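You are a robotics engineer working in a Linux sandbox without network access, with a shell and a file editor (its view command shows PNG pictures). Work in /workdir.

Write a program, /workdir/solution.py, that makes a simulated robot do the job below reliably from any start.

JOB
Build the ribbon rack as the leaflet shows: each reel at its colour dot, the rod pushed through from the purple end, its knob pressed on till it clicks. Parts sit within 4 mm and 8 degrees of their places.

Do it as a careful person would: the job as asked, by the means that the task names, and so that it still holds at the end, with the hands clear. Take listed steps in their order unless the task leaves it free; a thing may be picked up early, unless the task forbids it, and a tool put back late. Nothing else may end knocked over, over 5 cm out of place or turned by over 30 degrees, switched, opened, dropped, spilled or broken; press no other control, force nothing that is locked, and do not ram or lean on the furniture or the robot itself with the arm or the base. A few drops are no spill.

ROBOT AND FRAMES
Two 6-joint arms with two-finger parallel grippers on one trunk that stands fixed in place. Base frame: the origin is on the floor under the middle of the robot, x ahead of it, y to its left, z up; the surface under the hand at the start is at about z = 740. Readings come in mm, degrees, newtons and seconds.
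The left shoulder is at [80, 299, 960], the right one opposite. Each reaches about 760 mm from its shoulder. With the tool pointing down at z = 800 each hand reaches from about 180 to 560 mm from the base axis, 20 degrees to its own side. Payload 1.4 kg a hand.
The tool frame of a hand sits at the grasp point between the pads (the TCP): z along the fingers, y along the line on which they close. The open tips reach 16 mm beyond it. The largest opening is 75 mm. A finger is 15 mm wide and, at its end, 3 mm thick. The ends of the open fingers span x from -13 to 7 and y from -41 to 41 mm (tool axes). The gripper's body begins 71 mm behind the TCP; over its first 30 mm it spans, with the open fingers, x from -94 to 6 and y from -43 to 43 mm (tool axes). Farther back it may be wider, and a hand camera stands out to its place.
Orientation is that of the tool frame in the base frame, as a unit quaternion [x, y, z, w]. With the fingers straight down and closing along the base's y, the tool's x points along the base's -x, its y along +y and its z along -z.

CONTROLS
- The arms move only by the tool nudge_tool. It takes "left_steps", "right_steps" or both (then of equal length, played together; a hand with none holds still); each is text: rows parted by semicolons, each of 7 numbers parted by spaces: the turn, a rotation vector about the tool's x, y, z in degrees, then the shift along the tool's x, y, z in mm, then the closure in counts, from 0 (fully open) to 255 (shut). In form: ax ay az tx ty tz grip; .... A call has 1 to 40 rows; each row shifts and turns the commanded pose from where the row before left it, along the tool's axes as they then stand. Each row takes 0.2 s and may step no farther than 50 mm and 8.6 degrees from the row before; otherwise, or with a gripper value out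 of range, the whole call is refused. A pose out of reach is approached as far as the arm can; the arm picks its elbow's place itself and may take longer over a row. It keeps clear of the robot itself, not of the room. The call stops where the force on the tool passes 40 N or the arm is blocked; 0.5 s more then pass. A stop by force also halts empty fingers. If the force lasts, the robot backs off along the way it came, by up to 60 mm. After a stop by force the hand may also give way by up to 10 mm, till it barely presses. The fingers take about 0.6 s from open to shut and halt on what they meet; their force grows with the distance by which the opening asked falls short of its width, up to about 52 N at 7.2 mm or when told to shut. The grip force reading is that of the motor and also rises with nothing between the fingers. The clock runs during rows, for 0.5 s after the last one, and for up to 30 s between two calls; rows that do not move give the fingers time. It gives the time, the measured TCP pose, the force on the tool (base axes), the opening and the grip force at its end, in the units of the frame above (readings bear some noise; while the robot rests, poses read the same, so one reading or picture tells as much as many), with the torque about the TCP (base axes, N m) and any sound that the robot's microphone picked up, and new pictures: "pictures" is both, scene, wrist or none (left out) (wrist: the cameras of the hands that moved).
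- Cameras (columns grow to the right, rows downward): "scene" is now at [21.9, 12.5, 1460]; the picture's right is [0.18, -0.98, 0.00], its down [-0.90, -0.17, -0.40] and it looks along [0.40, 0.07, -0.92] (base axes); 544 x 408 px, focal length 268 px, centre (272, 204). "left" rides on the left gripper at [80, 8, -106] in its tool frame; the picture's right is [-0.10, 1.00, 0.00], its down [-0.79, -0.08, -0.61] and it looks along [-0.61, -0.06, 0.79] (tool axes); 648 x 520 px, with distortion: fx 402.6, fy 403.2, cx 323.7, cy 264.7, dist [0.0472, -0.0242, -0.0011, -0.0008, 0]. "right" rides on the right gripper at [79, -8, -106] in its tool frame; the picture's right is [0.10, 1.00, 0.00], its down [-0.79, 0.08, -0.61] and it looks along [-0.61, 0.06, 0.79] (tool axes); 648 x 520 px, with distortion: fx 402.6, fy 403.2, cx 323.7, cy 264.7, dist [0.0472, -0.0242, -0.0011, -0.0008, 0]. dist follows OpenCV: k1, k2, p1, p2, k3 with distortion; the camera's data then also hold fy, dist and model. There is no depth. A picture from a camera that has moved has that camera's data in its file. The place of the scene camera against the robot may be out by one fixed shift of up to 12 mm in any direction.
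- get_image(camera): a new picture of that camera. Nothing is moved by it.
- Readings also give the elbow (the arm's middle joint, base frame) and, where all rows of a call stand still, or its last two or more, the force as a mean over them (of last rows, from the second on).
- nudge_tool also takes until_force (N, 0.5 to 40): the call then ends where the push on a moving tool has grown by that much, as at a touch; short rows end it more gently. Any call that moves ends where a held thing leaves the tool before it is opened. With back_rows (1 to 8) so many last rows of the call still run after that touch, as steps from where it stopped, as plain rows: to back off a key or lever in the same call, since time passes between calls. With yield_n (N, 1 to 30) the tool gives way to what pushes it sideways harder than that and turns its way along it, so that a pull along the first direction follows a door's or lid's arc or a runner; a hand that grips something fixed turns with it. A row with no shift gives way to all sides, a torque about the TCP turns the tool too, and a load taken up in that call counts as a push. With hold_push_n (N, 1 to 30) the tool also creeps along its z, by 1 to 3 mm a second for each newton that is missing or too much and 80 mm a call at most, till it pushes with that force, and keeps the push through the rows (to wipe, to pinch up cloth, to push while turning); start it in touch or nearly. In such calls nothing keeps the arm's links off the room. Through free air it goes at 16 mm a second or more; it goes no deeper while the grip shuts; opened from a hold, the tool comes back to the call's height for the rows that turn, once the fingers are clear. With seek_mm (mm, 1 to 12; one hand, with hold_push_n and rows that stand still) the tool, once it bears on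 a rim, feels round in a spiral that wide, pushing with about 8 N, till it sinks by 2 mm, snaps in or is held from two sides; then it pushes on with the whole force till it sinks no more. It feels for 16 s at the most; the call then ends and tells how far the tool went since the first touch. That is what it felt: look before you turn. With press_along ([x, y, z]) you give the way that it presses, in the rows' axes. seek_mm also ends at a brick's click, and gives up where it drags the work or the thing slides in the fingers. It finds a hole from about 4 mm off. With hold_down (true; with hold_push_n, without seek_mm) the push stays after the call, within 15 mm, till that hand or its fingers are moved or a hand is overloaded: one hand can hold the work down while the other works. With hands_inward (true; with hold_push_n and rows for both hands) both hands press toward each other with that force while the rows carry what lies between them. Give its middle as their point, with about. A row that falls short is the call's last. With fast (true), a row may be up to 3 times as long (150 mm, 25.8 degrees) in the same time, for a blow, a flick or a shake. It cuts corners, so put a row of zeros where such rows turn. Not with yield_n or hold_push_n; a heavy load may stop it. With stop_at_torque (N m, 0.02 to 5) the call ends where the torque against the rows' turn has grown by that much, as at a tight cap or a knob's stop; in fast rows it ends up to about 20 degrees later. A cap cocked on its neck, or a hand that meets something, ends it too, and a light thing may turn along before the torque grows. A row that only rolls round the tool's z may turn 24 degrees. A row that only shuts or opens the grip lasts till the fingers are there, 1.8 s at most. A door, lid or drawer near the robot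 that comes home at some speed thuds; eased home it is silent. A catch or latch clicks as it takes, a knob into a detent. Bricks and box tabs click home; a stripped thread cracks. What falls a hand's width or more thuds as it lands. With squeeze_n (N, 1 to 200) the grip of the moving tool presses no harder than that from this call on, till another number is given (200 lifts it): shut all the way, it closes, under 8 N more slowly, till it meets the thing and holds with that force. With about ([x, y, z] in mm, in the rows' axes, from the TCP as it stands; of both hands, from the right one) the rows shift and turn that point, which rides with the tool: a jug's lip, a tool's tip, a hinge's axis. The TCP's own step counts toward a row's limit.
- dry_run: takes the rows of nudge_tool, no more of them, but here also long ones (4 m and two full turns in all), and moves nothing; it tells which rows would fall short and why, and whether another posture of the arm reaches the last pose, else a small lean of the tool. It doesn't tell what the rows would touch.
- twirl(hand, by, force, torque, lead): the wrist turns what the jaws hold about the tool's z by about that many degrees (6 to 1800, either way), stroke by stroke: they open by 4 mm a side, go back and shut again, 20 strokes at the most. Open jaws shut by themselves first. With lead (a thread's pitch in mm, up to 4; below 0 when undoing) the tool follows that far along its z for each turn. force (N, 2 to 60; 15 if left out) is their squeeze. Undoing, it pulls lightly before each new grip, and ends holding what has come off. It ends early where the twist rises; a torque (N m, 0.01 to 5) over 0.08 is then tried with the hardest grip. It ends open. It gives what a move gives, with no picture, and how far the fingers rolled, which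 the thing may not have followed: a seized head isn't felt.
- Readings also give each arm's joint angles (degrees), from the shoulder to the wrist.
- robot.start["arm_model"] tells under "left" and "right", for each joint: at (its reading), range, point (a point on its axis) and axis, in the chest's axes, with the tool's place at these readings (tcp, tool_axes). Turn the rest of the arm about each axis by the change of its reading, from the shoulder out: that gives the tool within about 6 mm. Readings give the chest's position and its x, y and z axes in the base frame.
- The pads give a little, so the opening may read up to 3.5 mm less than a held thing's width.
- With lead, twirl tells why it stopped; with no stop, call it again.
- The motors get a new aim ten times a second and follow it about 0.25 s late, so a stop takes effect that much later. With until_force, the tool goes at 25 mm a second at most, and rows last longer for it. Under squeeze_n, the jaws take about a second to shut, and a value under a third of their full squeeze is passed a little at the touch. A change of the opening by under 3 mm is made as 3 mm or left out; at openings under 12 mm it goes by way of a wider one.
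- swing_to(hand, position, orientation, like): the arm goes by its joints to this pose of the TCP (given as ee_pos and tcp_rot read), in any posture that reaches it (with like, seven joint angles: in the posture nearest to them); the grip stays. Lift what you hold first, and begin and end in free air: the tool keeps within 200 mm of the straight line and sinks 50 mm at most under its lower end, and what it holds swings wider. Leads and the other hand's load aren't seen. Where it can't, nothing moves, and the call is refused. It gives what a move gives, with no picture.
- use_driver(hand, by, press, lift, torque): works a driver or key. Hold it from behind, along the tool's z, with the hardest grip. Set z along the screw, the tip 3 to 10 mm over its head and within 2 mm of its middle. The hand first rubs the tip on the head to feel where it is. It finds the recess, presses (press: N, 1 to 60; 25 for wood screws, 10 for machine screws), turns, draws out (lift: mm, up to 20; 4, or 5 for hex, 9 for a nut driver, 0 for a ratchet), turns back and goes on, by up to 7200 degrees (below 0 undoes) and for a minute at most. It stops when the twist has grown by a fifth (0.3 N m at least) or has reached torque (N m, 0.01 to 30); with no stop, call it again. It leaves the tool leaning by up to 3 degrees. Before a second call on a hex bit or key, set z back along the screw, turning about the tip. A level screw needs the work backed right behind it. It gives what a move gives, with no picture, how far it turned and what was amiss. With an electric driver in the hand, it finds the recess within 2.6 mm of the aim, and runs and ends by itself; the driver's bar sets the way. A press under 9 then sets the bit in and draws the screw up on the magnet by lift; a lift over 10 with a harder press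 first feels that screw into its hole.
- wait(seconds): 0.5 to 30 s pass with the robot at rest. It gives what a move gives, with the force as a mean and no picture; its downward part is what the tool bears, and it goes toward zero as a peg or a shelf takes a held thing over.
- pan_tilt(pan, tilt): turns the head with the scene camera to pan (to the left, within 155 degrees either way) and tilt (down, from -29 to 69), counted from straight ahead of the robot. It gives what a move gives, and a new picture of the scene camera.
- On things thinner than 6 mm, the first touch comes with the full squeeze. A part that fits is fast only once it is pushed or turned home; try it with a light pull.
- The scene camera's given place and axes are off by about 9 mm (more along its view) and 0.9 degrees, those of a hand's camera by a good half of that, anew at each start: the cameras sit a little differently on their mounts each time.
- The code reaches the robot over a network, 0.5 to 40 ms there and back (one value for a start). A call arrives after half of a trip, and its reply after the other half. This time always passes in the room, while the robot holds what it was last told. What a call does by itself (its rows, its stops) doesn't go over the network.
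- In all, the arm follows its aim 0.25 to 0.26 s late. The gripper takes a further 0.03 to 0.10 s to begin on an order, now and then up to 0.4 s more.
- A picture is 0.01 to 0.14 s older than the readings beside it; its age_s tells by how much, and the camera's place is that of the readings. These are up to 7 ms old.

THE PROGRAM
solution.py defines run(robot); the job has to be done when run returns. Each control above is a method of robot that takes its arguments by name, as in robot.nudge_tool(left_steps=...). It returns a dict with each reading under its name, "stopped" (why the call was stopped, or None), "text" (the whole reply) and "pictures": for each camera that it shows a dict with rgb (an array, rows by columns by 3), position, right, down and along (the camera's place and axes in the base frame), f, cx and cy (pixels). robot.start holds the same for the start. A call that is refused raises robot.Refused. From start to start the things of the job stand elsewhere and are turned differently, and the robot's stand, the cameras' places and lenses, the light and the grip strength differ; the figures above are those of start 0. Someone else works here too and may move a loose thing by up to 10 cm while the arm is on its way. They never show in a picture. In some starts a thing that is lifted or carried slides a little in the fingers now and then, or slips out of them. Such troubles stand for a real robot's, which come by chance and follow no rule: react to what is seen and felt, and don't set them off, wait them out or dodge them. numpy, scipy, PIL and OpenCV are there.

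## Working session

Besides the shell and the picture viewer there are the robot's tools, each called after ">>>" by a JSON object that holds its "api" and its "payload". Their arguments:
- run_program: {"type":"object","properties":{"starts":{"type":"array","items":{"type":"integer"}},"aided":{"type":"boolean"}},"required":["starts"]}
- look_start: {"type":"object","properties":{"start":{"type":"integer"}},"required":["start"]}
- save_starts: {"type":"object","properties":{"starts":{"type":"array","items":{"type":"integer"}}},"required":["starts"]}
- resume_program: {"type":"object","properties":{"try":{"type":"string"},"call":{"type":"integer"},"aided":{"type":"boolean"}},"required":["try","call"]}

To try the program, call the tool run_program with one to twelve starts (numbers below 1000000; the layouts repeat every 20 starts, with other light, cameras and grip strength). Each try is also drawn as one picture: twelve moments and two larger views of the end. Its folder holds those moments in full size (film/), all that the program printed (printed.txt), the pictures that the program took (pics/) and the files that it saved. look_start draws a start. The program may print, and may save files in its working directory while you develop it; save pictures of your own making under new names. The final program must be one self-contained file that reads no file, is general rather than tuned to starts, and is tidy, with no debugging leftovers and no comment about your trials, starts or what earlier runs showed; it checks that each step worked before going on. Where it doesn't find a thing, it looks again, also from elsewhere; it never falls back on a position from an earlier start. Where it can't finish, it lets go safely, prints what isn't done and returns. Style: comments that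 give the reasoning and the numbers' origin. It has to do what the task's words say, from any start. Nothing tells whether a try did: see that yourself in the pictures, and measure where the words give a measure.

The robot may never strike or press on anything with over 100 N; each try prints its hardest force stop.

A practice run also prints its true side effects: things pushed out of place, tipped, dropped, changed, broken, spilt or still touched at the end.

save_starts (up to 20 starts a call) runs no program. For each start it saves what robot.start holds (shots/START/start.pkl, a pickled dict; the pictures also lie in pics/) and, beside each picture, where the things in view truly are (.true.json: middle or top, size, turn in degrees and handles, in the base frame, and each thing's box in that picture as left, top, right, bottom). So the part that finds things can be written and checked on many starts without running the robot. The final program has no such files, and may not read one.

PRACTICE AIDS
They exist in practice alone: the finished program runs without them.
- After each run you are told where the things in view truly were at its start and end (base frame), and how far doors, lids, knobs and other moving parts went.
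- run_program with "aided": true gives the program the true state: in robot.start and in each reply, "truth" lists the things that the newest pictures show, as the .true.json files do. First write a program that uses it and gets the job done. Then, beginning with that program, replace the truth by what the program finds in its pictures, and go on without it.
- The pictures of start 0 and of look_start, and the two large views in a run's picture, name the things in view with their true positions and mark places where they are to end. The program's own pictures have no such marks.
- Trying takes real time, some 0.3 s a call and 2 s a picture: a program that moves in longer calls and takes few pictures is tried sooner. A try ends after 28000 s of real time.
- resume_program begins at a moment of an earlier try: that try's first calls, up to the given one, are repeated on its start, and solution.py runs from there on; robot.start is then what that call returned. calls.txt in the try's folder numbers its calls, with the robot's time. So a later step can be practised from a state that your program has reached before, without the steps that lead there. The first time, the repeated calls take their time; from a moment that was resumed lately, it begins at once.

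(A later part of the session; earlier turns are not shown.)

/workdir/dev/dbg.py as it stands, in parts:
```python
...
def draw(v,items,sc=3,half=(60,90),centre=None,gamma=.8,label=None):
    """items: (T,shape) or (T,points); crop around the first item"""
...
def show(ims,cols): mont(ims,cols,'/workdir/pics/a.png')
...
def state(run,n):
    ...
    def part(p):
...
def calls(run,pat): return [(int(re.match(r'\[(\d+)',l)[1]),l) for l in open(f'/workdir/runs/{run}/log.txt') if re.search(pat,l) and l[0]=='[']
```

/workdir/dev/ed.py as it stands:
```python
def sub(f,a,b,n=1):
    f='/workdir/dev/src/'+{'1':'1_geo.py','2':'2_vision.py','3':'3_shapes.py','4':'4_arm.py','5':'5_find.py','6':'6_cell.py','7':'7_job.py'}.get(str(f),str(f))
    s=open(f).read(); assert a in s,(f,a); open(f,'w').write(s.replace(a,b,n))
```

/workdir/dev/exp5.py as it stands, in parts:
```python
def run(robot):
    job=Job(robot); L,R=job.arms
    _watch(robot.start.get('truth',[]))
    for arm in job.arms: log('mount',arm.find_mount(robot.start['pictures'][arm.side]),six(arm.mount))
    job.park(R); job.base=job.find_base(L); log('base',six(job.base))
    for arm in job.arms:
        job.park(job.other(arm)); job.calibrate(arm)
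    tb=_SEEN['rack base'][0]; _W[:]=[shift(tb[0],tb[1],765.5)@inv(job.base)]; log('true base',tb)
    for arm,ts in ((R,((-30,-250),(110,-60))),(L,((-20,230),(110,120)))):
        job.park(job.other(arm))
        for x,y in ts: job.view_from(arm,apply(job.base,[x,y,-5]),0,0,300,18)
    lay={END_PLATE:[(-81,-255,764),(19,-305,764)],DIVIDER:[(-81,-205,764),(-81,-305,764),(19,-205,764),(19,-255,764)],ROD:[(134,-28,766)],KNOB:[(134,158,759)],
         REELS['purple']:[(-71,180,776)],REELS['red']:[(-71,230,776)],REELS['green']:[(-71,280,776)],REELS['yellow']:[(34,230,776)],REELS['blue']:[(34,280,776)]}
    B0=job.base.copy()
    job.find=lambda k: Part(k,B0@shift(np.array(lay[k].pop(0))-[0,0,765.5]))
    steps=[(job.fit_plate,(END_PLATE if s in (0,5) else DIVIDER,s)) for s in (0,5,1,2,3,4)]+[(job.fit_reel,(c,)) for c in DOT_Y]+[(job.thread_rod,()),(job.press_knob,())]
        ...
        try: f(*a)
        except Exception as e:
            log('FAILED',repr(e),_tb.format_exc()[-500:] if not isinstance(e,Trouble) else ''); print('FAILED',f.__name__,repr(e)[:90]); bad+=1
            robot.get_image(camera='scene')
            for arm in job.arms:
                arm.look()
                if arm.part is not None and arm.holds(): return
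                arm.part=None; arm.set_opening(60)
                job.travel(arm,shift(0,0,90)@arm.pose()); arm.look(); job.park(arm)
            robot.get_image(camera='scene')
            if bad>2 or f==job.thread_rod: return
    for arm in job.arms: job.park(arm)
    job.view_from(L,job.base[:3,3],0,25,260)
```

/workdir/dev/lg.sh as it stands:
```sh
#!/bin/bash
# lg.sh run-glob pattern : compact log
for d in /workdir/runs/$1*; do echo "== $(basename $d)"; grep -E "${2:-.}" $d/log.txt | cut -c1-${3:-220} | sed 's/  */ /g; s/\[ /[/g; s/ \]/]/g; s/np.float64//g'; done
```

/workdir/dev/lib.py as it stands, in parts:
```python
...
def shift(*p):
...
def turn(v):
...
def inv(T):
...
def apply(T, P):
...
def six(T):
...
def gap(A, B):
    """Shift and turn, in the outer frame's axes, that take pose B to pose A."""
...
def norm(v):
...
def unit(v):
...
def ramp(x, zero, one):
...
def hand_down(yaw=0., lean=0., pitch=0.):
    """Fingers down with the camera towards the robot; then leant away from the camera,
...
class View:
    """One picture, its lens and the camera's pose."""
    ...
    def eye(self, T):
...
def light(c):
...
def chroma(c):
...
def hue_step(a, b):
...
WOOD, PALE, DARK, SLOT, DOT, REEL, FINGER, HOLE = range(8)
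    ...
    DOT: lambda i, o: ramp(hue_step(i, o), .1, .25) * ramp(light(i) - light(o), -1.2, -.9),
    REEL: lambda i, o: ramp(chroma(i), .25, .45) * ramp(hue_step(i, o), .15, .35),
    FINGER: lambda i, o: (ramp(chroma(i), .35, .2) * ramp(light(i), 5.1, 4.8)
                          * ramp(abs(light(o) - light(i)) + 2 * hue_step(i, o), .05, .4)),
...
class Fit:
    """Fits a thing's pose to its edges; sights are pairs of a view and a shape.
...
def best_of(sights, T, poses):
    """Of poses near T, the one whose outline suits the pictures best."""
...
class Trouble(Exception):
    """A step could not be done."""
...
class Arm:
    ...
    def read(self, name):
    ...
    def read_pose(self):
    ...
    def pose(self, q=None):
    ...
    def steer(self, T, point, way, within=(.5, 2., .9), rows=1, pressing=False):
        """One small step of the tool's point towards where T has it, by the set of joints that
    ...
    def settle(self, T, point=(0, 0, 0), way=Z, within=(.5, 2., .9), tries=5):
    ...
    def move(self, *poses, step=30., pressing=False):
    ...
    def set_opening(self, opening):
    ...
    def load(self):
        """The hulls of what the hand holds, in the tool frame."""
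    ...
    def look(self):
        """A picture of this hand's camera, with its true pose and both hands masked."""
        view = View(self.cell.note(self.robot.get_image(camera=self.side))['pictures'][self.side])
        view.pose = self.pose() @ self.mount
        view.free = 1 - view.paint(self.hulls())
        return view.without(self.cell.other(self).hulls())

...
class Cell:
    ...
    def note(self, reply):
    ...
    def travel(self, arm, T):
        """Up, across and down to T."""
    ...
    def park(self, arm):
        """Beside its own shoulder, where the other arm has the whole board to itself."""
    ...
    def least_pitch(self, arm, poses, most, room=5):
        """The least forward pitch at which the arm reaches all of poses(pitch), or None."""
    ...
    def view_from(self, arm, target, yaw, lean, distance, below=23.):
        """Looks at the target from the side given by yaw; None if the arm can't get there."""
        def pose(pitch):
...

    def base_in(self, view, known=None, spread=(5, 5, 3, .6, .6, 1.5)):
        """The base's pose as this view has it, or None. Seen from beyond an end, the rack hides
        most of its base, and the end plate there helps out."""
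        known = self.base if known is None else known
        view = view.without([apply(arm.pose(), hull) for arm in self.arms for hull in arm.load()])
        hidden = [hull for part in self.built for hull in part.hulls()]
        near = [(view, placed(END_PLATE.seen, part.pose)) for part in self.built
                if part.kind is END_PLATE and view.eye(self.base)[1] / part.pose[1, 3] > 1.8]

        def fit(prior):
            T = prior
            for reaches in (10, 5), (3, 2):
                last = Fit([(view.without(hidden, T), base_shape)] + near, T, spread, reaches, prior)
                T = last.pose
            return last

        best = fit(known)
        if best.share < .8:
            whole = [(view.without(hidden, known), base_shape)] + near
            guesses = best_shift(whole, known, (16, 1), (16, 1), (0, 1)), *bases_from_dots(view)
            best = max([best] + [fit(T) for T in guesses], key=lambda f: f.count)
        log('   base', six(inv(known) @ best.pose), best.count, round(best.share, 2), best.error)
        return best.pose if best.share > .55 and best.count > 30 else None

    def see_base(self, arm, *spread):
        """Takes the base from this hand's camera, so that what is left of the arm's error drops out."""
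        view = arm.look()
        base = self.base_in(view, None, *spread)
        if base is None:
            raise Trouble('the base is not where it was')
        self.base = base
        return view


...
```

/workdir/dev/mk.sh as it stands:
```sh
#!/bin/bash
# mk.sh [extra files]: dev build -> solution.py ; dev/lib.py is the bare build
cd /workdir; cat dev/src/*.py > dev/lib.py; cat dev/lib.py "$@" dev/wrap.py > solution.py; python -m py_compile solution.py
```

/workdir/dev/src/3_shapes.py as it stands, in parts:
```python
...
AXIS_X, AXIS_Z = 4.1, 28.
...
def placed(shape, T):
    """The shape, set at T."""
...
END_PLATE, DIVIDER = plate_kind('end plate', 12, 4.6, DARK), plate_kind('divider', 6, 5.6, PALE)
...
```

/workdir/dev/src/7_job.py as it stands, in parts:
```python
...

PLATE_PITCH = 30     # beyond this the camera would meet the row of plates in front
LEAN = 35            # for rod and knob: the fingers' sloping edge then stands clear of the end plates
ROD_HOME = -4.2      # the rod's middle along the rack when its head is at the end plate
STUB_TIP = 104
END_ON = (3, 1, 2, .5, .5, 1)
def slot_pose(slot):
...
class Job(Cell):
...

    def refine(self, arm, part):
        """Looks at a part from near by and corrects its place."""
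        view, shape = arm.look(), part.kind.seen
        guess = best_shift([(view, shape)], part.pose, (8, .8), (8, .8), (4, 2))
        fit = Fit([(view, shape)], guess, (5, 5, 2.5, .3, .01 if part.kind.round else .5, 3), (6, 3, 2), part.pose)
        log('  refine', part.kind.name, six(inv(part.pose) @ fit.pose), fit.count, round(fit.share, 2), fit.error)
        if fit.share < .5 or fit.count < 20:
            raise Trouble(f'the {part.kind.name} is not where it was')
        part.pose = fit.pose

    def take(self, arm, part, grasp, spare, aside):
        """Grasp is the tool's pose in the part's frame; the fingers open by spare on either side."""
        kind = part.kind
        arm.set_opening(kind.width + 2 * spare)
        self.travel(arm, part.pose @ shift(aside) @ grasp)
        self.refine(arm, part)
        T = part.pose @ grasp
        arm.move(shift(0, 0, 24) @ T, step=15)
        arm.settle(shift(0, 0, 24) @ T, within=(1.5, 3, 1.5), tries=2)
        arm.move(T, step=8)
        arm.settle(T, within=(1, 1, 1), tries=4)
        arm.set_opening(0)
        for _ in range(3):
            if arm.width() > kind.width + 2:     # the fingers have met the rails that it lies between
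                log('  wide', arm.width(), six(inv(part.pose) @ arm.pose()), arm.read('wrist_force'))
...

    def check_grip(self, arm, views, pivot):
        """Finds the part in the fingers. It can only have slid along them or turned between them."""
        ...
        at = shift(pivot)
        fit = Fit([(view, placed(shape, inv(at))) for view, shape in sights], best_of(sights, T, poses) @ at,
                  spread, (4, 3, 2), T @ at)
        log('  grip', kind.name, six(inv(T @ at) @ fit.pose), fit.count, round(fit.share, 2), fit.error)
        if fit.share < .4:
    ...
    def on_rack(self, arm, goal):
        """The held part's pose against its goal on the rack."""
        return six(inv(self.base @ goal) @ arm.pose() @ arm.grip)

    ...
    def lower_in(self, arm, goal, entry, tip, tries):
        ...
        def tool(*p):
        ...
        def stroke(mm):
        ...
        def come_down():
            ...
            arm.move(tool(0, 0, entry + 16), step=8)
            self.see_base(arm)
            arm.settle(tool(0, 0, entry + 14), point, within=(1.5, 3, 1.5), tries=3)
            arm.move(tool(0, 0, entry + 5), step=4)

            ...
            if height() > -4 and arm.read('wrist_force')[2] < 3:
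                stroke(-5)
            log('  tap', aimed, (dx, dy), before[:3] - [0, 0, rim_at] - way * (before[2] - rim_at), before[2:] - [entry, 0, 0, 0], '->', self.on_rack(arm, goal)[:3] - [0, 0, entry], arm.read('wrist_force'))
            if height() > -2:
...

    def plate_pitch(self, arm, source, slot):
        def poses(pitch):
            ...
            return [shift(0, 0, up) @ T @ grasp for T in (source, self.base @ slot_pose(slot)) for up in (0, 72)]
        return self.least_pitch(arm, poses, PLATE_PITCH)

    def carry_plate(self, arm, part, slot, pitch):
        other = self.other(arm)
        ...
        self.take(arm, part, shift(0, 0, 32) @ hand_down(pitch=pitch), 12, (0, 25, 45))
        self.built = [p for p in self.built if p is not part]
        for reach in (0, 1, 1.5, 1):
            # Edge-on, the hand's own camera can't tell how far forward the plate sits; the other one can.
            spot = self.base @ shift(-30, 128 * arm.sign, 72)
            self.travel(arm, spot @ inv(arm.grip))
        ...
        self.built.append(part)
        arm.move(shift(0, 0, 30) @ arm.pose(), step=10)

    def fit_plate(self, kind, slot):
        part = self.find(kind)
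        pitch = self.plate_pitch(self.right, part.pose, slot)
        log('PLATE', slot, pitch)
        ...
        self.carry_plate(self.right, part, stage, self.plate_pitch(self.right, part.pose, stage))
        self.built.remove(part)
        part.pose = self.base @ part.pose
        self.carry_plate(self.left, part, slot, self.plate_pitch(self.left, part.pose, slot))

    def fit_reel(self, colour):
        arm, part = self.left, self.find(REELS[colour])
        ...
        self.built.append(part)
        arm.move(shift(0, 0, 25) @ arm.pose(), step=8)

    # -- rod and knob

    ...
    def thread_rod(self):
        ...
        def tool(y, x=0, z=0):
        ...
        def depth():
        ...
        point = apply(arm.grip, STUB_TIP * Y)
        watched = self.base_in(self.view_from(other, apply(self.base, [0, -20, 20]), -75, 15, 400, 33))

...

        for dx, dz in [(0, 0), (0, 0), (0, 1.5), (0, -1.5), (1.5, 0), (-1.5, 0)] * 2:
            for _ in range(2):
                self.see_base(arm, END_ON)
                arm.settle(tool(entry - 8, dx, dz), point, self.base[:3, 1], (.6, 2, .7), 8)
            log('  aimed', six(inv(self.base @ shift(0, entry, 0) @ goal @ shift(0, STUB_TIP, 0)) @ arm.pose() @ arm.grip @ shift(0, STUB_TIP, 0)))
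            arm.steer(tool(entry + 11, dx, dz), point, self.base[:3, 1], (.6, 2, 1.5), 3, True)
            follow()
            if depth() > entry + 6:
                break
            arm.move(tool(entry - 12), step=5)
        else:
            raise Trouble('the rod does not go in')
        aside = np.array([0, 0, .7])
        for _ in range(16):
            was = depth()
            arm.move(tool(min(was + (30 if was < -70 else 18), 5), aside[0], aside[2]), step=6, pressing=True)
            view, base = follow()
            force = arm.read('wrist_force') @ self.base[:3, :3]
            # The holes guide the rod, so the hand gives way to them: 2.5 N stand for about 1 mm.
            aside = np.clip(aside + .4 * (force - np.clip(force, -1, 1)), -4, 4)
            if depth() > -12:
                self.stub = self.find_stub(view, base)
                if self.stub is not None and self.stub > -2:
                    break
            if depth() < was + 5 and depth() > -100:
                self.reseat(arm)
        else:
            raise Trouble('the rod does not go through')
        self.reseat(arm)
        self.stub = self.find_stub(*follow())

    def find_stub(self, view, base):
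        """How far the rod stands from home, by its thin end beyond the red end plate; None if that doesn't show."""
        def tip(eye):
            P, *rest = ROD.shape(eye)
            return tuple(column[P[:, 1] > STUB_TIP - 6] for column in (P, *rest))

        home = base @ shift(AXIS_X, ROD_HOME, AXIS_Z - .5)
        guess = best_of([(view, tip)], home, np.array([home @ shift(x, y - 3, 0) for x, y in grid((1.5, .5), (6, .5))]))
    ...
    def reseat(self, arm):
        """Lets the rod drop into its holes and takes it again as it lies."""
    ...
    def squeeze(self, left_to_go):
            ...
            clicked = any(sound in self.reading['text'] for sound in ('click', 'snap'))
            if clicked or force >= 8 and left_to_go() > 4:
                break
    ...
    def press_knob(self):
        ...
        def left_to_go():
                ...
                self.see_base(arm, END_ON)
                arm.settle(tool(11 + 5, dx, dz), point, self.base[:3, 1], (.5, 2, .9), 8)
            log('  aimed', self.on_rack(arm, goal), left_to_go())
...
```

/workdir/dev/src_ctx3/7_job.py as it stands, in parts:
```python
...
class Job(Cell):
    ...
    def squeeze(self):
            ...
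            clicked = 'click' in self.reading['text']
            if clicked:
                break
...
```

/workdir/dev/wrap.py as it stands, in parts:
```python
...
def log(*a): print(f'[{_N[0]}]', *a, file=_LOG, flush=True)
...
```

View /workdir/pics/a.png

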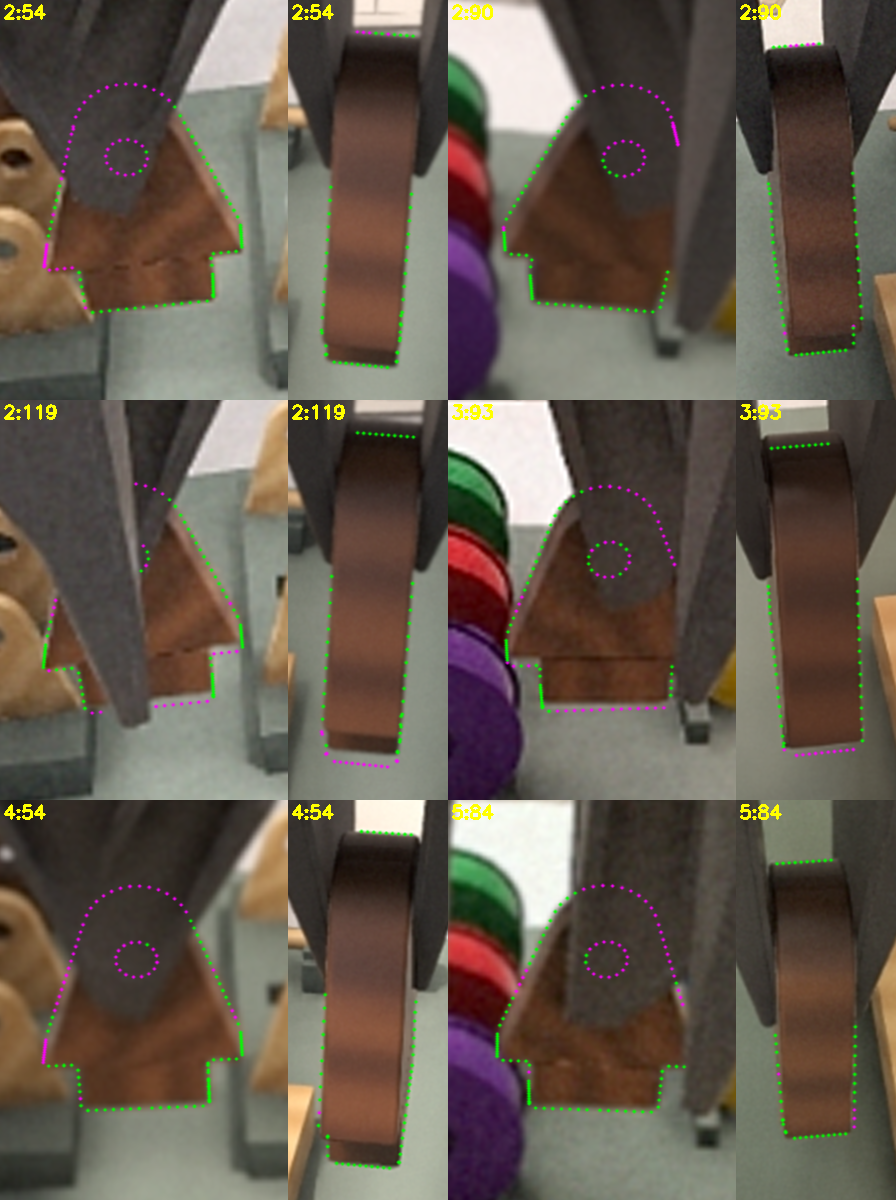

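```bash
cd /workdir; dev/lg.sh 019_start5 . 150 | sed -n '/REEL purple/,/\[465\] home/p' | grep -v "T held" | tail -9; dev/lg.sh 019_start7 . 140 | sed -n '/ROD/,$p' | grep -v "T held\|T new"
```

```text
[449] base [-1.11 1.01 0.43 0.02 0.16 -0.08] 119 0.99 [0.13 0.13 0.45 0.34 0.44 0.13]
[449] grip purple reel [2.43 0.04 -3.88 0.01 -0. -0.02] 26 0.41 [0.76 0.15 1.87 0.19 0.01 0.19]
[454] base [-0.29 -1.27 -0.06 -0.17 0.12 0.07] 131 0.99 [0.11 0.13 0.4 0.29 0.4 0.11]
[458] base [0.47 -0.31 -0.42 -0.09 -0.01 -0.06] 117 1.0 [0.12 0.13 0.41 0.33 0.42 0.12]
[461] tap True (0, 0) [-0.04 0.34 0.] [4.98 0.04 -0.06 0.38] -> [-0.42 0.72 -2.87] [0.3 -1.3 1.3]
[463] base [-2.15 3.24 -15.12 0.84 0.14 -0.08] 122 1.0 [0.12 0.12 0.41 0.33 0.41 0.11]
[463] home [1.11 -3.93 23.51 -1.56 -0.15 -0.06] [-0.6 0. -1.5]
[465] base [2.35 -3.43 14.07 -0.72 -0.37 0.09] 117 1.0 [0.11 0.12 0.38 0.31 0.37 0.1]
[465] home [1.93 -0.85 -3.82 -0.41 -0.3 -0.02] [1.2 0.8 11.]
[390] ROD
[392] pitch 0 up 8.0
[396] refine rod [-1.3 -2.13 -4.52 0.07 0. -0.12] 117 0.9 [0.15 1.16 0.83 0.28 0.01 0.1]
[399] took rod 20.5 [0.34 -0.58 0.72 -0.12 0.06 -0.22]
[404] grip rod [0.06 0.12 0.19 -0.36 -0. 0.31] 93 0.94 [0.15 0.67 0.37 0.17 0.2 0.09]
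[406] base [1.33 1.56 1.08 0.26 -0.21 -0.08] 189 0.79 [0.38 0.95 1.06 0.28 0.44 0.27]
[407] base [0.59 -0.05 -1.46 0.01 0. -0.22] 79 0.65 [0.51 0.99 0.53 0.37 0.44 0.38]
[416] base [-0.98 -0.07 -0.79 -0.14 -0.05 0.28] 80 0.82 [0.51 0.97 0.5 0.36 0.42 0.37]
[424] aimed [1.03 -9.27 -0.25 -0.39 0.42 0.83]
[426] base [0.78 0.18 -0.5 0.05 -0.18 0.24] 194 0.82 [0.38 0.93 1.07 0.27 0.44 0.26]
[426] rod [1.01 -175. 0.13 -0.46 1.25 1.3] base moved [0.78 0.18 -0.5 0.05 -0.18 0.24] [-0.1 -0.7 0.9]
[428] base [0.81 0.13 -0.24 0.03 -0.1 0.21] 188 0.79 [0.38 0.95 1.07 0.28 0.45 0.26]
[428] rod [0.3 -144.57 1.19 0.01 -0.14 -0.08] base moved [0.81 0.13 -0.24 0.03 -0.1 0.21] [1.1 -0.7 -0.7]
[430] base [0.79 0.04 -0.4 0.02 -0.08 0.21] 188 0.79 [0.39 1. 1.12 0.28 0.45 0.27]
[430] rod [1.37 -114.27 1.14 0.1 -0.08 -0.15] base moved [0.79 0.04 -0.4 0.02 -0.08 0.21] [-1. -0.5 0.4]
[432] base [1.02 0.13 -0.31 0.06 -0.14 0.28] 193 0.81 [0.39 1. 1.13 0.28 0.45 0.26]
[432] rod [1.24 -84.48 1.38 0.24 0.05 -0.17] base moved [1.02 0.13 -0.31 0.06 -0.14 0.28] [-1.3 -1.2 1.1]
[434] base [1.18 1.66 -0.18 0.12 -0.13 0.09] 190 0.8 [0.37 0.97 1.08 0.27 0.45 0.26]
[434] rod [0.36 -56.54 0.44 -0.47 0. -0.21] base moved [1.18 1.66 -0.18 0.12 -0.13 0.09] [-1. -0.4 0.6]
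[436] base [0.93 0.06 -0.46 -0.28 0.08 0.04] 195 0.82 [0.4 0.9 1.04 0.28 0.44 0.27]
[436] rod [-1.01 -49.34 -0.07 -1.21 0.74 -0.43] base moved [0.93 0.06 -0.46 -0.28 0.08 0.04] [-3. -3.7 3.2]
[438] base [0.89 0.05 -0.61 -0.37 0.05 -0.03] 192 0.81 [0.41 0.88 1.04 0.28 0.44 0.27]
[438] rod [-0.56 -36.66 0.49 -0.82 0.87 -0.45] base moved [0.89 0.05 -0.61 -0.37 0.05 -0.03] [-1.2 -2.1 3.1]
[440] base [1.24 0.04 -1.36 -0.59 0.12 0.07] 172 0.74 [0.38 0.94 1.12 0.32 0.44 0.25]
[440] rod [-0.43 -24.52 0.77 -0.92 0.76 -0.45] base moved [1.24 0.04 -1.36 -0.59 0.12 0.07] [-1.6 -3.6 4.2]
[442] base [1.27 0.78 -0.99 -0.4 0.03 0.1] 166 0.74 [0.38 0.98 1.2 0.33 0.47 0.24]
[442] rod [-0.53 -11.94 0.78 -1.29 0.22 -0.18] base moved [1.27 0.78 -0.99 -0.4 0.03 0.1] [-0.2 -1.6 -0.2]
[442] stub [1.59 -1.1 0. 0. -0. -0.] 6 0.375 [0.91 0.84 0.3 0.01 0.01 0.01]
[444] base [1.94 0.54 -1.37 -0.56 0.01 -0.23] 151 0.68 [0.35 1. 1.3 0.36 0.49 0.23]
[444] rod [-0.59 -3.75 1.12 -1.35 0.56 -0.43] base moved [1.94 0.54 -1.37 -0.56 0.01 -0.23] [-1.5 -3.2 2.1]
[444] stub [-0.64 -8.55 -0.01 -0. -0. 0.] 10 0.625 [0.52 0.93 0.3 0.01 0.01 0.01]
[446] base [0.23 -0.3 -0.42 -0.15 -0.09 -0.11] 146 0.66 [0.34 1. 1.3 0.34 0.5 0.23]
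[446] rod [-1.77 -1.55 1.24 -1.36 0.71 -0.46] base moved [0.23 -0.3 -0.42 -0.15 -0.09 -0.11] [-2.3 -1.5 0.7]
[446] stub [2. -7.88 0.01 0. 0. -0.] 10 0.625 [0.54 0.9 0.3 0.01 0.01 0.01]
[451] base [-0.17 0.08 0.16 0.1 -0.27 -0.04] 156 0.71 [0.38 1.08 1.35 0.36 0.49 0.25]
[451] rod [-1.43 1.45 2.7 -0.71 0.33 -0.35] base moved [-0.17 0.08 0.16 0.1 -0.27 -0.04] [0.6 -1.5 1.]
[451] stub [1.76 -2.57 0.01 0. -0. -0.] 12 0.75 [0.48 0.72 0.3 0.01 0.01 0.01]
[456] base [-0.34 -0.07 0.07 0.09 -0.19 0.1] 168 0.78 [0.42 1.08 1.31 0.34 0.49 0.26]
[456] rod [-1.02 3.67 4.24 -0.21 0.01 -0.07] base moved [-0.34 -0.07 0.07 0.09 -0.19 0.1] [0.3 0. -0.7]
[456] stub [1.32 -2.52 0.01 0. -0. -0.] 12 0.75 [0.49 0.71 0.3 0.01 0.01 0.01]
[461] base [-0.66 0.17 0.23 0.17 -0.15 0.26] 167 0.78 [0.41 0.93 1.12 0.32 0.45 0.26]
[461] rod [-1.34 4.55 4.82 0.04 0.09 -0.06] base moved [-0.66 0.17 0.23 0.17 -0.15 0.26] [0.4 -1. 0.1]
[461] stub [0.99 -1.57 -0. -0. -0. 0.] 12 0.75 [0.45 0.71 0.3 0.01 0.01 0.01]
[465] base [-0.66 0.16 0.33 0.16 -0.16 0.25] 168 0.79 [0.41 0.94 1.12 0.32 0.46 0.26]
[465] rod [-1.56 4.65 4.87 0.06 0.16 -0.04] base moved [-0.66 0.16 0.33 0.16 -0.16 0.25] [0.1 -0.2 -0.3]
[465] stub [0.27 -1.38 0. 0. -0. -0.] 10 0.625 [0.47 0.87 0.3 0.01 0.01 0.01]
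[465] KNOB
[466] base [1.42 1.3 1.3 0.12 -0.19 0.13] 166 0.78 [0.43 0.96 1.14 0.33 0.46 0.26]
[466] pitch 0 up 11.821467763081273
[470] refine knob [-2.01 -1.55 -5.49 0.02 0. -0.18] 45 0.98 [0.18 1.15 0.76 0.3 0.01 1.15]
[473] took knob 20.9 [-0.32 -0.26 0.6 0.01 0.11 -0.04]
[478] grip knob [-0.05 0.02 0.81 1.09 -0. 0.] 14 0.61 [0.17 0.68 0.37 2.98 0.2 0.2]
[479] base [-2.56 -0.1 0.55 0.11 -0.01 -0.25] 78 0.84 [0.32 0.58 0.44 0.34 0.29 0.29]
[488] base [0.06 -0.47 0.54 -0.02 -0.1 -0.05] 109 0.85 [0.23 0.46 0.31 0.25 0.27 0.2]
[494] aimed [0.13 12.99 -0.42 -0.13 0.29 0.59] 14.255952372111112
[495] touched [0.7 10.04 -0.26 -0.17 -0.54 -0.82] 11.308749969418065 [-0.4 0.2 0.2] [-0.8 -0.3 -0.1]
[496] touched [1.29 1.69 0.03 -0.11 -0.69 -0.35] 2.94180189387 [0. -0.2 -0.3] [-0.4 -0.4 -0.2]
[497] press 2.0 0.6 [0.1 1.2 0.9] [-0.19 -1.74 0.33 -0.32 -0.01 -0.06] [-0.4 -2. -0.3] [0.29 0.57 0.34 0.17 -0.09 0.12]
[498] press 4.0 -2.2 [-1.2 3.5 -1.8] [-0.48 -3.36 0.45 -0.46 -0.04 -0.3] [0. -4. 1.1] [-0.11 1.69 0.63 0.23 -0.07 0.18]
[499] press 6.0 -5.6 [0.6 6.3 -1.3] [-0.93 -4.91 0.92 -0.53 0.05 -0.31] [0. -6.9 0.] [-0.7 3.54 0.81 0.34 -0.14 0.4]
[500] press 8.0 -7.1 [-0.5 8.5 -1.3] [-0.95 -5.63 0.98 -0.52 0.17 -0.03] [-1.2 -9.4 -0.3] [-0.91 4.32 1.22 0.28 0.15 0.21]
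[501] press 10.0 -8.5 [-0.7 10.4 -0.7] [-0.8 -6.17 1.04 -0.48 0.16 -0.06] [-0.6 -12.3 0.5] [-1.11 5.19 1.33 0.32 0.25 0.13]
[502] press 12.0 -9.9 [1.3 12.1 -0.2] [-0.71 -6.95 1.25 -0.34 0.19 -0.04] [-1.9 -14.6 0.4] [-0.83 5.83 1.57 0.34 0.26 0.06]
[503] press 14.0 -11.5 [-0.4 14.5 0.] [-0.5 -7.59 1.09 -0.26 0.24 0.16] [-2.8 -16. 1.2] [-0.86 6.81 1.66 0.19 0.56 0.11]
[504] >> nudge_tool None heard: snap
[504] press 16.0 -13.5 [-1.5 16.5 0.2] [-0.77 -8.87 0.99 -0.18 0.13 -0.06] [-0.4 -18.5 1.3] [-0.63 7.56 2.09 0.15 0.42 0.07]
[505] eased -3.9766956324991622
```

```bash
cd /workdir; dev/lg.sh 019 "  grip.*reel" 130; dev/py <<'P'
ims=[]
for run in ('019_start5','019_start7'):
    V=load(run)
    for n,l in calls(run,'  grip.*reel'):
        j=state(run,n); arm=j.left
        ims.append(draw(V[n],[(arm.pose()@arm.grip,arm.part.kind.shape)],1.1,(90,140),label=run[-1]+':'+str(n)))
show(ims,5)
P
```

```text
== 019_start2
== 019_start3
== 019_start4
== 019_start5
[355] grip red reel [0.79 0.01 0.08 0. -0. 0.02] 50 0.83 [0.46 0.11 0.86 0.19 0.01 0.17]
[377] grip yellow reel [0.85 0.04 -0.69 0.01 0. -0.04] 56 0.95 [0.41 0.11 0.71 0.19 0.01 0.18]
[401] grip green reel [0.97 0.12 -2.3 -0.02 0. -0.04] 36 0.6 [0.64 0.15 1.54 0.19 0.01 0.19]
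[424] grip blue reel [0.12 0.15 0.72 0. 0. -0.06] 41 0.69 [0.53 0.14 1.37 0.19 0.01 0.19]
[449] grip purple reel [2.43 0.04 -3.88 0.01 -0. -0.02] 26 0.41 [0.76 0.15 1.87 0.19 0.01 0.19]
== 019_start6
== 019_start7
[252] grip red reel [-0. -0.1 0.37 0.01 0. 0.04] 44 0.76 [0.42 0.12 0.65 0.19 0.01 0.18]
[280] grip yellow reel [-0.18 -0.14 -0.34 0. 0. 0.04] 42 0.72 [0.48 0.12 0.72 0.19 0.01 0.18]
[315] grip green reel [1.26 0.04 -2.13 0.01 0. -0.01] 33 0.57 [0.48 0.14 0.87 0.19 0.01 0.19]
[341] grip blue reel [-0.32 -0.01 1.13 0.03 -0. -0.01] 39 0.67 [0.53 0.13 1.34 0.19 0.01 0.19]
[377] grip purple reel [0.01 -0.04 -0.16 -0.01 0. 0.01] 38 0.67 [0.53 0.12 1.03 0.19 0.01 0.18]
```

View /workdir/pics/a.png

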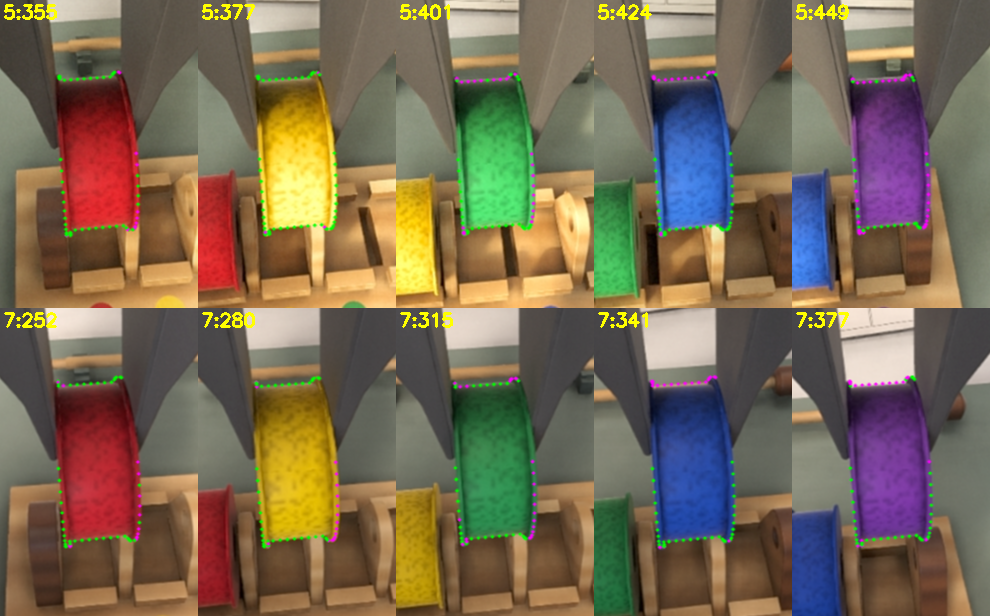

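```bash
cd /workdir; python - <<'P'
import sys; sys.path.insert(0,'/workdir/dev')
from ed import sub
sub(2,"    REEL: lambda i, o: ramp(chroma(i), .25, .45) * ramp(hue_step(i, o), .15, .35),\n",
"""    REEL: lambda i, o: np.maximum(ramp(chroma(i), .25, .45) * ramp(hue_step(i, o), .15, .35),
                                  ramp(chroma(i), .08, .2) * ramp(light(o) - light(i), .3, .7) * .6),
""")
sub(4,'''        view = View(self.cell.note(self.robot.get_image(camera=self.side))['pictures'][self.side])
''','''        for _ in range(4):      # a picture is older than its readings, so the arm has to be at rest
            before = self.read_pose()
            view = View(self.cell.note(self.robot.get_image(camera=self.side))['pictures'][self.side])
            if norm(gap(self.read_pose(), before)) < .3:
                break
            log('  moving', gap(self.read_pose(), before))
            self.cell.note(self.robot.wait(seconds=.5))
''')
sub(7,"        return six(inv(self.base @ goal) @ arm.pose() @ arm.grip)","        return gap(inv(self.base) @ arm.pose() @ arm.grip, goal)")
sub(7,"                stroke(-5)\n","                stroke(-12)\n")
sub(7,'''        fit = Fit([(view, placed(shape, inv(at))) for view, shape in sights], best_of(sights, T, poses) @ at,
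                  spread, (4, 3, 2), T @ at)
''','''        about = [(view, placed(shape, inv(at))) for view, shape in sights]
        stayed = Fit(about, T @ at, np.minimum(spread, 1.5), (4, 3, 2))
        slid = Fit(about, best_of(sights, T, poses) @ at, spread, (4, 3, 2), T @ at)
        fit = slid if slid.count > 1.1 * stayed.count else stayed
''')
sub(7,"fit.count, round(fit.share, 2), fit.error)\n        if fit.share < .4:","fit.count, round(fit.share, 2), 'SLID' if fit is slid else '', stayed.count)\n        if fit.share < .4:")
sub(7,'''        self.refine(arm, part)
''','''        if part in self.built:
            self.built.remove(part)
            self.see_base(arm)
            part.pose = self.base @ part.pose
        else:
            self.refine(arm, part)
''')
sub(7,"        self.travel(arm, part.pose @ shift(aside) @ grasp)\n","        self.travel(arm, self.place(part) @ shift(aside) @ grasp)\n")
sub(7,"            self.built.remove(part)\n            self.see_base(arm)\n","            self.see_base(arm)\n            self.built.remove(part)\n")
sub(7,"        self.built = [p for p in self.built if p is not part]\n","")
sub(7,"    def refine(self, arm, part):","    def place(self, part):\n        return self.base @ part.pose if part in self.built else part.pose\n\n    def refine(self, arm, part):")
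sub(7,"shift(-30, 128 * arm.sign, 72)","shift(-30, 118 * arm.sign, 45)")
sub(7,"        return self.least_pitch(arm, poses, PLATE_PITCH)\n","        pitch = self.least_pitch(arm, poses, PLATE_PITCH, 12)\n        return pitch\n")
s=open('dev/src/7_job.py').read()
a=s.index("    def plate_pitch("); b=s.index("    def carry_plate(")
s=s[:a]+'''    def plate_pitch(self, arm, source, slot, most):
        """The pitch at which to hold a plate, with 4 degrees to spare should it turn in the fingers."""
        def poses(pitch):
            return [shift(0, 0, up) @ T @ shift(0, 0, 32) @ hand_down(pitch=p) for up in (0, 72)
                    for T, p in ((source, pitch), (self.base @ slot_pose(slot), pitch - 4))]
        return self.least_pitch(arm, poses, most)

'''+s[b:]
a=s.index("        pitch = self.plate_pitch(self.right, part.pose, slot)"); b=s.index("    def fit_reel(")
s=s[:a]+'''        pitch = self.plate_pitch(self.right, part.pose, slot, 25)
        log('PLATE', slot, pitch)
        if pitch is not None:
            return self.carry_plate(self.right, part, slot, pitch)
        stage = 5 if kind is END_PLATE else 4
        self.carry_plate(self.right, part, stage, self.plate_pitch(self.right, part.pose, stage, 40))
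        if stage != slot:
            self.carry_plate(self.left, part, slot, self.plate_pitch(self.left, self.place(part), slot, 40))

'''+s[b:]
s=s.replace('''        arm.move(shift(0, 0, 30) @ arm.pose(), step=10)
''','''        arm.move(shift(0, 0, 32) @ arm.pose(), step=10)
        arm.set_opening(75)
''').replace('''        arm.move(shift(0, 0, 25) @ arm.pose(), step=8)
''','''        arm.move(shift(0, 0, 25) @ arm.pose(), step=8)
        arm.set_opening(75)
''').replace("PLATE_PITCH = 30     # beyond this the camera would meet the row of plates in front\n","")
a=s.index("        watched = self.base_in(self.view_from(other"); b=s.index("    def find_stub(")
s=s[:a]+'''        for dx, dz in [(0, 0), (0, 0), (0, 1.5), (0, -1.5), (1.5, 0), (-1.5, 0)] * 2:
            for _ in range(2):
                self.see_base(arm, END_ON)
                arm.settle(tool(entry - 10, dx, dz), point, self.base[:3, 1], (.6, 2, .7), 8)
            log('  aimed', six(inv(self.base @ shift(0, entry, 0) @ goal @ shift(0, STUB_TIP, 0)) @ arm.pose() @ arm.grip @ shift(0, STUB_TIP, 0)))
            for y in 3, 16:
                arm.steer(tool(entry + y, dx, dz), point, self.base[:3, 1], (.6, 2, 1.5), 3, True)
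                log('  in', self.on_rack(arm, goal) - [0, entry, 0, 0, 0, 0], arm.read('wrist_force'))
            self.see_base(arm, END_ON)
            if depth() > entry + 10:
                break
            arm.move(tool(entry - 14), step=5)
        else:
            raise Trouble('the rod does not go in')
        self.view_from(other, apply(self.base, [0, 40, 20]), -60, 10, 330, 30)
        aside = np.array([0, 0, .5])
        for _ in range(16):
            was = depth()
            arm.move(tool(min(was + (30 if was < -70 else 20), 5), aside[0], aside[2]), step=6, pressing=True)
            self.see_base(arm, (3, 3, 2, .5, .5, 1))
            force = arm.read('wrist_force') @ self.base[:3, :3]
            log('  rod', self.on_rack(arm, goal), force, aside)
            # The holes guide the rod, so the hand gives way to them: 3 N stand for about 1 mm.
            aside = np.clip(.7 * aside + .3 * (force - np.clip(force, -1, 1)), -3, 3)
            if depth() > -6:
                self.stub = self.find_stub(other)
                if self.stub is not None and self.stub > -3:
                    break
            if depth() < was + 4 and depth() > -100:
                self.reseat(arm)
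        else:
            raise Trouble('the rod does not go through')
        self.reseat(arm)
        self.stub = self.find_stub(other)

'''+s[b:]
s=s.replace("def find_stub(self, view, base):","def find_stub(self, arm):").replace("        home = base @ shift(AXIS_X, ROD_HOME","        view = arm.look()\n        home = self.base_in(view) @ shift(AXIS_X, ROD_HOME")
s=s.replace("if clicked or force >= 8 and left_to_go() > 4:","if clicked:")
s=s.replace("arm.settle(tool(11 + 5, dx, dz)","arm.settle(tool(11 + 6, dx, dz)")
open('dev/src/7_job.py','w').write(s)
sub(6,"    def base_in(self",'''    def recentre(self):
        """So far the frame is that of the first rough sight of the base. The shoulders stand within
        a few millimetres of where the model has them, which sets it right."""
        told = np.array([arm.points[0] for arm in self.arms]) * [1, 1, 0]
        seen = told + [arm.moved * [1, 1, 0] for arm in self.arms]
        yaw = np.degrees(np.cross(unit(seen[0] - seen[1]), unit(told[0] - told[1]))[2])
        change = shift(told.mean(0)) @ turn(yaw * Z) @ shift(-seen.mean(0))
        self.base = change @ self.base
        for arm in self.arms:
            arm.offsets = arm.offsets + np.eye(6)[0] * yaw * arm.axes[0, 2]
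            arm.moved = apply(change, arm.points[0] + arm.moved) - arm.points[0]

    def base_in(self''')
s=open('dev/exp5.py').read()
s=s.replace("    tb=_SEEN","    job.recentre(); log('base',six(job.base))\n    tb=_SEEN")
s=s.replace("job.travel(arm,shift(0,0,90)@arm.pose()); arm.look(); job.park(arm)","job.travel(arm,shift(0,0,max(0,900-arm.pose()[2,3]))@arm.pose()); arm.look(); arm.set_opening(75); job.park(arm)")
s=s.replace("if bad>2 or f==job.thread_rod: return","if bad>1 or f==job.thread_rod: return\n            steps[-2:]=[]")
open('dev/exp5.py','w').write(s)
P
dev/mk.sh dev/exp5.py; dev/py <<'P'
for run in ('019_start5','019_start7'):
    V=load(run)
    for n,l in calls(run,'  grip.*(reel|knob|rod)'):
        j=state(run,n-1); arm=[a for a in j.arms[::-1] if a.part][-1]
        j.check_grip(arm,[V[n]],-93*Y if 'rod' in l else np.zeros(3)); print(*LOG[-1][1:])
P
```

```text
red reel [ 0.72  0.01  0.13 -0.   -0.    0.02] 51 0.85  51
yellow reel [ 0.65  0.06 -0.37  0.01  0.   -0.05] 57 0.97  57
green reel [ 0.14  0.13 -0.14 -0.    0.   -0.05] 42 0.71  42
blue reel [ 0.28  0.13  0.24  0.01  0.   -0.06] 43 0.73  43
purple reel [ 0.93  0.04  0.18  0.01  0.   -0.02] 34 0.56  34
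rod [-0.06  0.05  0.38 -0.22  0.    0.11] 93 0.95  93
red reel [ 0.06 -0.09  0.26  0.    0.    0.04] 42 0.74  42
yellow reel [-0.28 -0.15 -0.19  0.01  0.    0.04] 43 0.73  43
green reel [ 0.13 -0.04  0.39  0.03 -0.    0.  ] 39 0.66  39
blue reel [-0.05 -0.03  0.28  0.03 -0.   -0.  ] 40 0.68  40
purple reel [-0.37 -0.08 -0.05 -0.01  0.    0.02] 52 0.9  52
rod [ 0.04  0.11  0.19 -0.34 -0.    0.3 ] 93 0.94  93
knob [-0.05 -0.06  0.78  0.12 -0.    0.  ] 14 0.61  14
```

>>> {"api": "run_program", "payload": {"starts": [22,23,26,31,36,37,48,59], "aided": true}}

```text
start 22: the simulator could not run this start; take another

start 23: the program ran to its end; ended at 795 s after 585 calls; force stops 0; side effects: ribbon end1 is still touched; ribbon rod is still touched; picture: runs/020_start23/film.png
truly, at the start (base frame, mm): rack divider middle [378.0, -170.0, 777.0], turned -90.0 degrees; end plate middle [378.0, -220.0, 777.0], turned -90.0 degrees; rack divider middle [378.0, -270.0, 777.0], turned -90.0 degrees; rack divider middle [478.0, -170.0, 777.0], turned -90.0 degrees; rack divider middle [478.0, -220.0, 777.0], turned -90.0 degrees; end plate middle [478.0, -270.0, 777.0], turned -90.0 degrees; ribbon reel middle [388.0, 265.0, 776.0], turned 179.0 degrees; ribbon reel middle [493.0, 265.0, 776.0], turned 178.0 degrees; ribbon reel middle [388.0, 315.0, 776.0], turned 179.0 degrees; ribbon reel middle [493.0, 315.0, 776.0], turned 178.0 degrees; ribbon reel middle [388.0, 215.0, 776.0], turned 178.0 degrees; rack rod middle [593.0, 7.0, 766.0], turned 0.0 degrees; end knob middle [593.0, 193.0, 759.0], turned -93.0 degrees; rack base middle [459.0, 35.0, 761.0], turned -90.0 degrees; ribbon project board middle [473.0, 20.0, 753.0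], turned -90.0 degrees
truly, at the end (base frame, mm): end plate middle [464.0, 117.0, 781.0], turned -91.0 degrees; end plate middle [462.0, -44.0, 781.0], turned -91.0 degrees; ribbon reel middle [463.0, 99.0, 794.0], turned 180.0 degrees; ribbon reel middle [462.0, 68.0, 794.0], turned 180.0 degrees; ribbon reel middle [462.0, 37.0, 794.0], turned -1.0 degrees; ribbon reel middle [462.0, 7.0, 794.0], turned -1.0 degrees; ribbon reel middle [462.0, -24.0, 794.0], turned -1.0 degrees; rack rod middle [463.0, 33.0, 795.0], turned 0.0 degrees; end knob middle [559.0, 183.0, 759.0], turned 106.0 degrees; ribbon project board middle [473.0, 20.0, 753.0], turned -90.0 degrees; rack base middle [458.0, 36.0, 761.0], turned -90.0 degrees; leaflet middle [800.0, 95.0, 873.0], turned -78.0 degrees
FAILED press_knob Trouble('stopped in row 8 (left hand): the held thing left the tool; the commanded pose is

start 26: the program ran to its end; ended at 922 s after 635 calls; force stops 0; side effects: none; picture: runs/020_start26/film.png
truly, at the start (base frame, mm): rack divider middle [228.0, -120.0, 777.0], turned -90.0 degrees; end plate middle [228.0, -170.0, 777.0], turned -90.0 degrees; rack divider middle [228.0, -220.0, 777.0], turned -90.0 degrees; rack divider middle [328.0, -120.0, 777.0], turned -90.0 degrees; rack divider middle [328.0, -170.0, 777.0], turned -90.0 degrees; end plate middle [328.0, -220.0, 777.0], turned -90.0 degrees; ribbon reel middle [238.0, 315.0, 776.0], turned 179.0 degrees; ribbon reel middle [343.0, 315.0, 776.0], turned 178.0 degrees; ribbon reel middle [238.0, 365.0, 776.0], turned 179.0 degrees; ribbon reel middle [343.0, 365.0, 776.0], turned 178.0 degrees; ribbon reel middle [238.0, 265.0, 776.0], turned 178.0 degrees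; rack rod middle [443.0, 57.0, 766.0], turned 0.0 degrees; end knob middle [443.0, 243.0, 759.0], turned -93.0 degrees; rack base middle [309.0, 85.0, 761.0], turned -90.0 degrees; ribbon project board middle [323.0, 70.0, 753.0], turned -90.0 degrees; leaflet middle [653.0, 84.0, 873.0], turned -79.0 degrees
truly, at the end (base frame, mm): rack divider middle [312.0, 134.0, 780.0], turned -90.0 degrees; end plate middle [312.0, 168.0, 780.0], turned -90.0 degrees; rack divider middle [313.0, 103.0, 780.0], turned -90.0 degrees; rack divider middle [313.0, 72.0, 780.0], turned -90.0 degrees; rack divider middle [313.0, 41.0, 780.0], turned -90.0 degrees; end plate middle [313.0, 7.0, 780.0], turned -90.0 degrees; ribbon reel middle [312.0, 151.0, 794.0], turned -180.0 degrees; ribbon reel middle [312.0, 120.0, 794.0], turned -180.0 degrees; ribbon reel middle [312.0, 89.0, 794.0], turned -180.0 degrees; ribbon reel middle [312.0, 58.0, 794.0], turned -180.0 degrees; ribbon reel middle [313.0, 27.0, 794.0], turned -180.0 degrees; rack rod middle [313.0, 83.0, 793.0], turned 0.0 degrees; end knob middle [312.0, 187.0, 793.0], turned 4.0 degrees; rack base middle [308.0, 87.0, 761.0], turned -90.0 degrees; ribbon project board middle [323.0, 70.0, 753.0], turned -90.0 degrees; leaflet middle [653.0, 84.0, 873.0], turned -79.0 degrees

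start 31: the simulator could not run this start; take another

start 36: the program ran to its end; ended at 956 s after 654 calls; force stops 0; side effects: none; picture: runs/020_start36/film.png
truly, at the start (base frame, mm): rack divider middle [378.0, -120.0, 777.0], turned -90.0 degrees; end plate middle [378.0, -170.0, 777.0], turned -90.0 degrees; rack divider middle [378.0, -220.0, 777.0], turned -90.0 degrees; rack divider middle [478.0, -120.0, 777.0], turned -90.0 degrees; rack divider middle [478.0, -170.0, 777.0], turned -90.0 degrees; end plate middle [478.0, -220.0, 777.0], turned -90.0 degrees; ribbon reel middle [388.0, 315.0, 776.0], turned 179.0 degrees; ribbon reel middle [493.0, 315.0, 776.0], turned 178.0 degrees; ribbon reel middle [388.0, 365.0, 776.0], turned 179.0 degrees; ribbon reel middle [493.0, 365.0, 776.0], turned 178.0 degrees; ribbon reel middle [388.0, 265.0, 776.0], turned 178.0 degrees; rack rod middle [593.0, 57.0, 766.0], turned 0.0 degrees; end knob middle [593.0, 243.0, 759.0], turned -93.0 degrees; rack base middle [459.0, 85.0, 761.0], turned -90.0 degrees; ribbon project board middle [473.0, 70.0, 753.0], turned -90.0 degrees
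truly, at the end (base frame, mm): rack divider middle [462.0, 133.0, 780.0], turned -90.0 degrees; end plate middle [462.0, 167.0, 780.0], turned -90.0 degrees; rack divider middle [462.0, 102.0, 780.0], turned -90.0 degrees; rack divider middle [462.0, 71.0, 780.0], turned -90.0 degrees; rack divider middle [462.0, 40.0, 780.0], turned -90.0 degrees; end plate middle [462.0, 6.0, 780.0], turned -90.0 degrees; ribbon reel middle [462.0, 149.0, 794.0], turned -180.0 degrees; ribbon reel middle [462.0, 118.0, 794.0], turned -180.0 degrees; ribbon reel middle [462.0, 87.0, 794.0], turned -180.0 degrees; ribbon reel middle [462.0, 57.0, 794.0], turned 0.0 degrees; ribbon reel middle [462.0, 26.0, 794.0], turned 0.0 degrees; rack rod middle [462.0, 81.0, 794.0], turned 0.0 degrees; end knob middle [462.0, 185.0, 794.0], turned 180.0 degrees; rack base middle [458.0, 86.0, 761.0], turned -90.0 degrees; ribbon project board middle [473.0, 70.0, 753.0], turned -90.0 degrees; leaflet middle [776.0, 33.0, 873.0], turned -93.0 degrees

start 37: the simulator could not run this start; take another

start 48: the program ran to its end; ended at 656 s after 482 calls; force stops 0; side effects: ribbon rod is still touched; picture: runs/020_start48/film.png
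truly, at the start (base frame, mm): rack divider middle [328.0, -170.0, 777.0], turned -90.0 degrees; end plate middle [328.0, -220.0, 777.0], turned -90.0 degrees; rack divider middle [328.0, -270.0, 777.0], turned -90.0 degrees; rack divider middle [428.0, -170.0, 777.0], turned -90.0 degrees; rack divider middle [428.0, -220.0, 777.0], turned -90.0 degrees; end plate middle [428.0, -270.0, 777.0], turned -90.0 degrees; ribbon reel middle [338.0, 265.0, 776.0], turned 179.0 degrees; ribbon reel middle [443.0, 265.0, 776.0], turned 178.0 degrees; ribbon reel middle [338.0, 315.0, 776.0], turned 179.0 degrees; ribbon reel middle [443.0, 315.0, 776.0], turned 178.0 degrees; ribbon reel middle [338.0, 215.0, 776.0], turned 178.0 degrees; rack rod middle [543.0, 7.0, 766.0], turned 0.0 degrees; end knob middle [543.0, 193.0, 759.0], turned -93.0 degrees; rack base middle [409.0, 35.0, 761.0], turned -90.0 degrees; ribbon project board middle [423.0, 20.0, 753.0], turned -90.0 degrees; leaflet middle [736.0, 70.0, 873.0], turned -81.0 degrees
truly, at the end (base frame, mm): end plate middle [413.0, 116.0, 780.0], turned -91.0 degrees; rack divider middle [411.0, 21.0, 781.0], turned -91.0 degrees; rack divider middle [410.0, -10.0, 781.0], turned -91.0 degrees; end plate middle [409.0, -44.0, 782.0], turned -91.0 degrees; ribbon reel middle [413.0, 99.0, 794.0], turned 179.0 degrees; ribbon reel middle [412.0, 68.0, 794.0], turned 179.0 degrees; ribbon reel middle [412.0, 37.0, 794.0], turned 179.0 degrees; ribbon reel middle [412.0, 6.0, 794.0], turned -1.0 degrees; ribbon reel middle [411.0, -25.0, 794.0], turned -4.0 degrees; rack rod middle [407.0, -75.0, 797.0], turned 0.0 degrees; end knob middle [543.0, 193.0, 759.0], turned -179.0 degrees; ribbon project board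 middle [423.0, 20.0, 753.0], turned -90.0 degrees; rack base middle [408.0, 35.0, 761.0], turned -91.0 degrees; leaflet middle [736.0, 70.0, 873.0], turned -81.0 degrees
FAILED thread_rod Trouble('the base is not where it was')

start 59: the simulator could not run this start; take another
```

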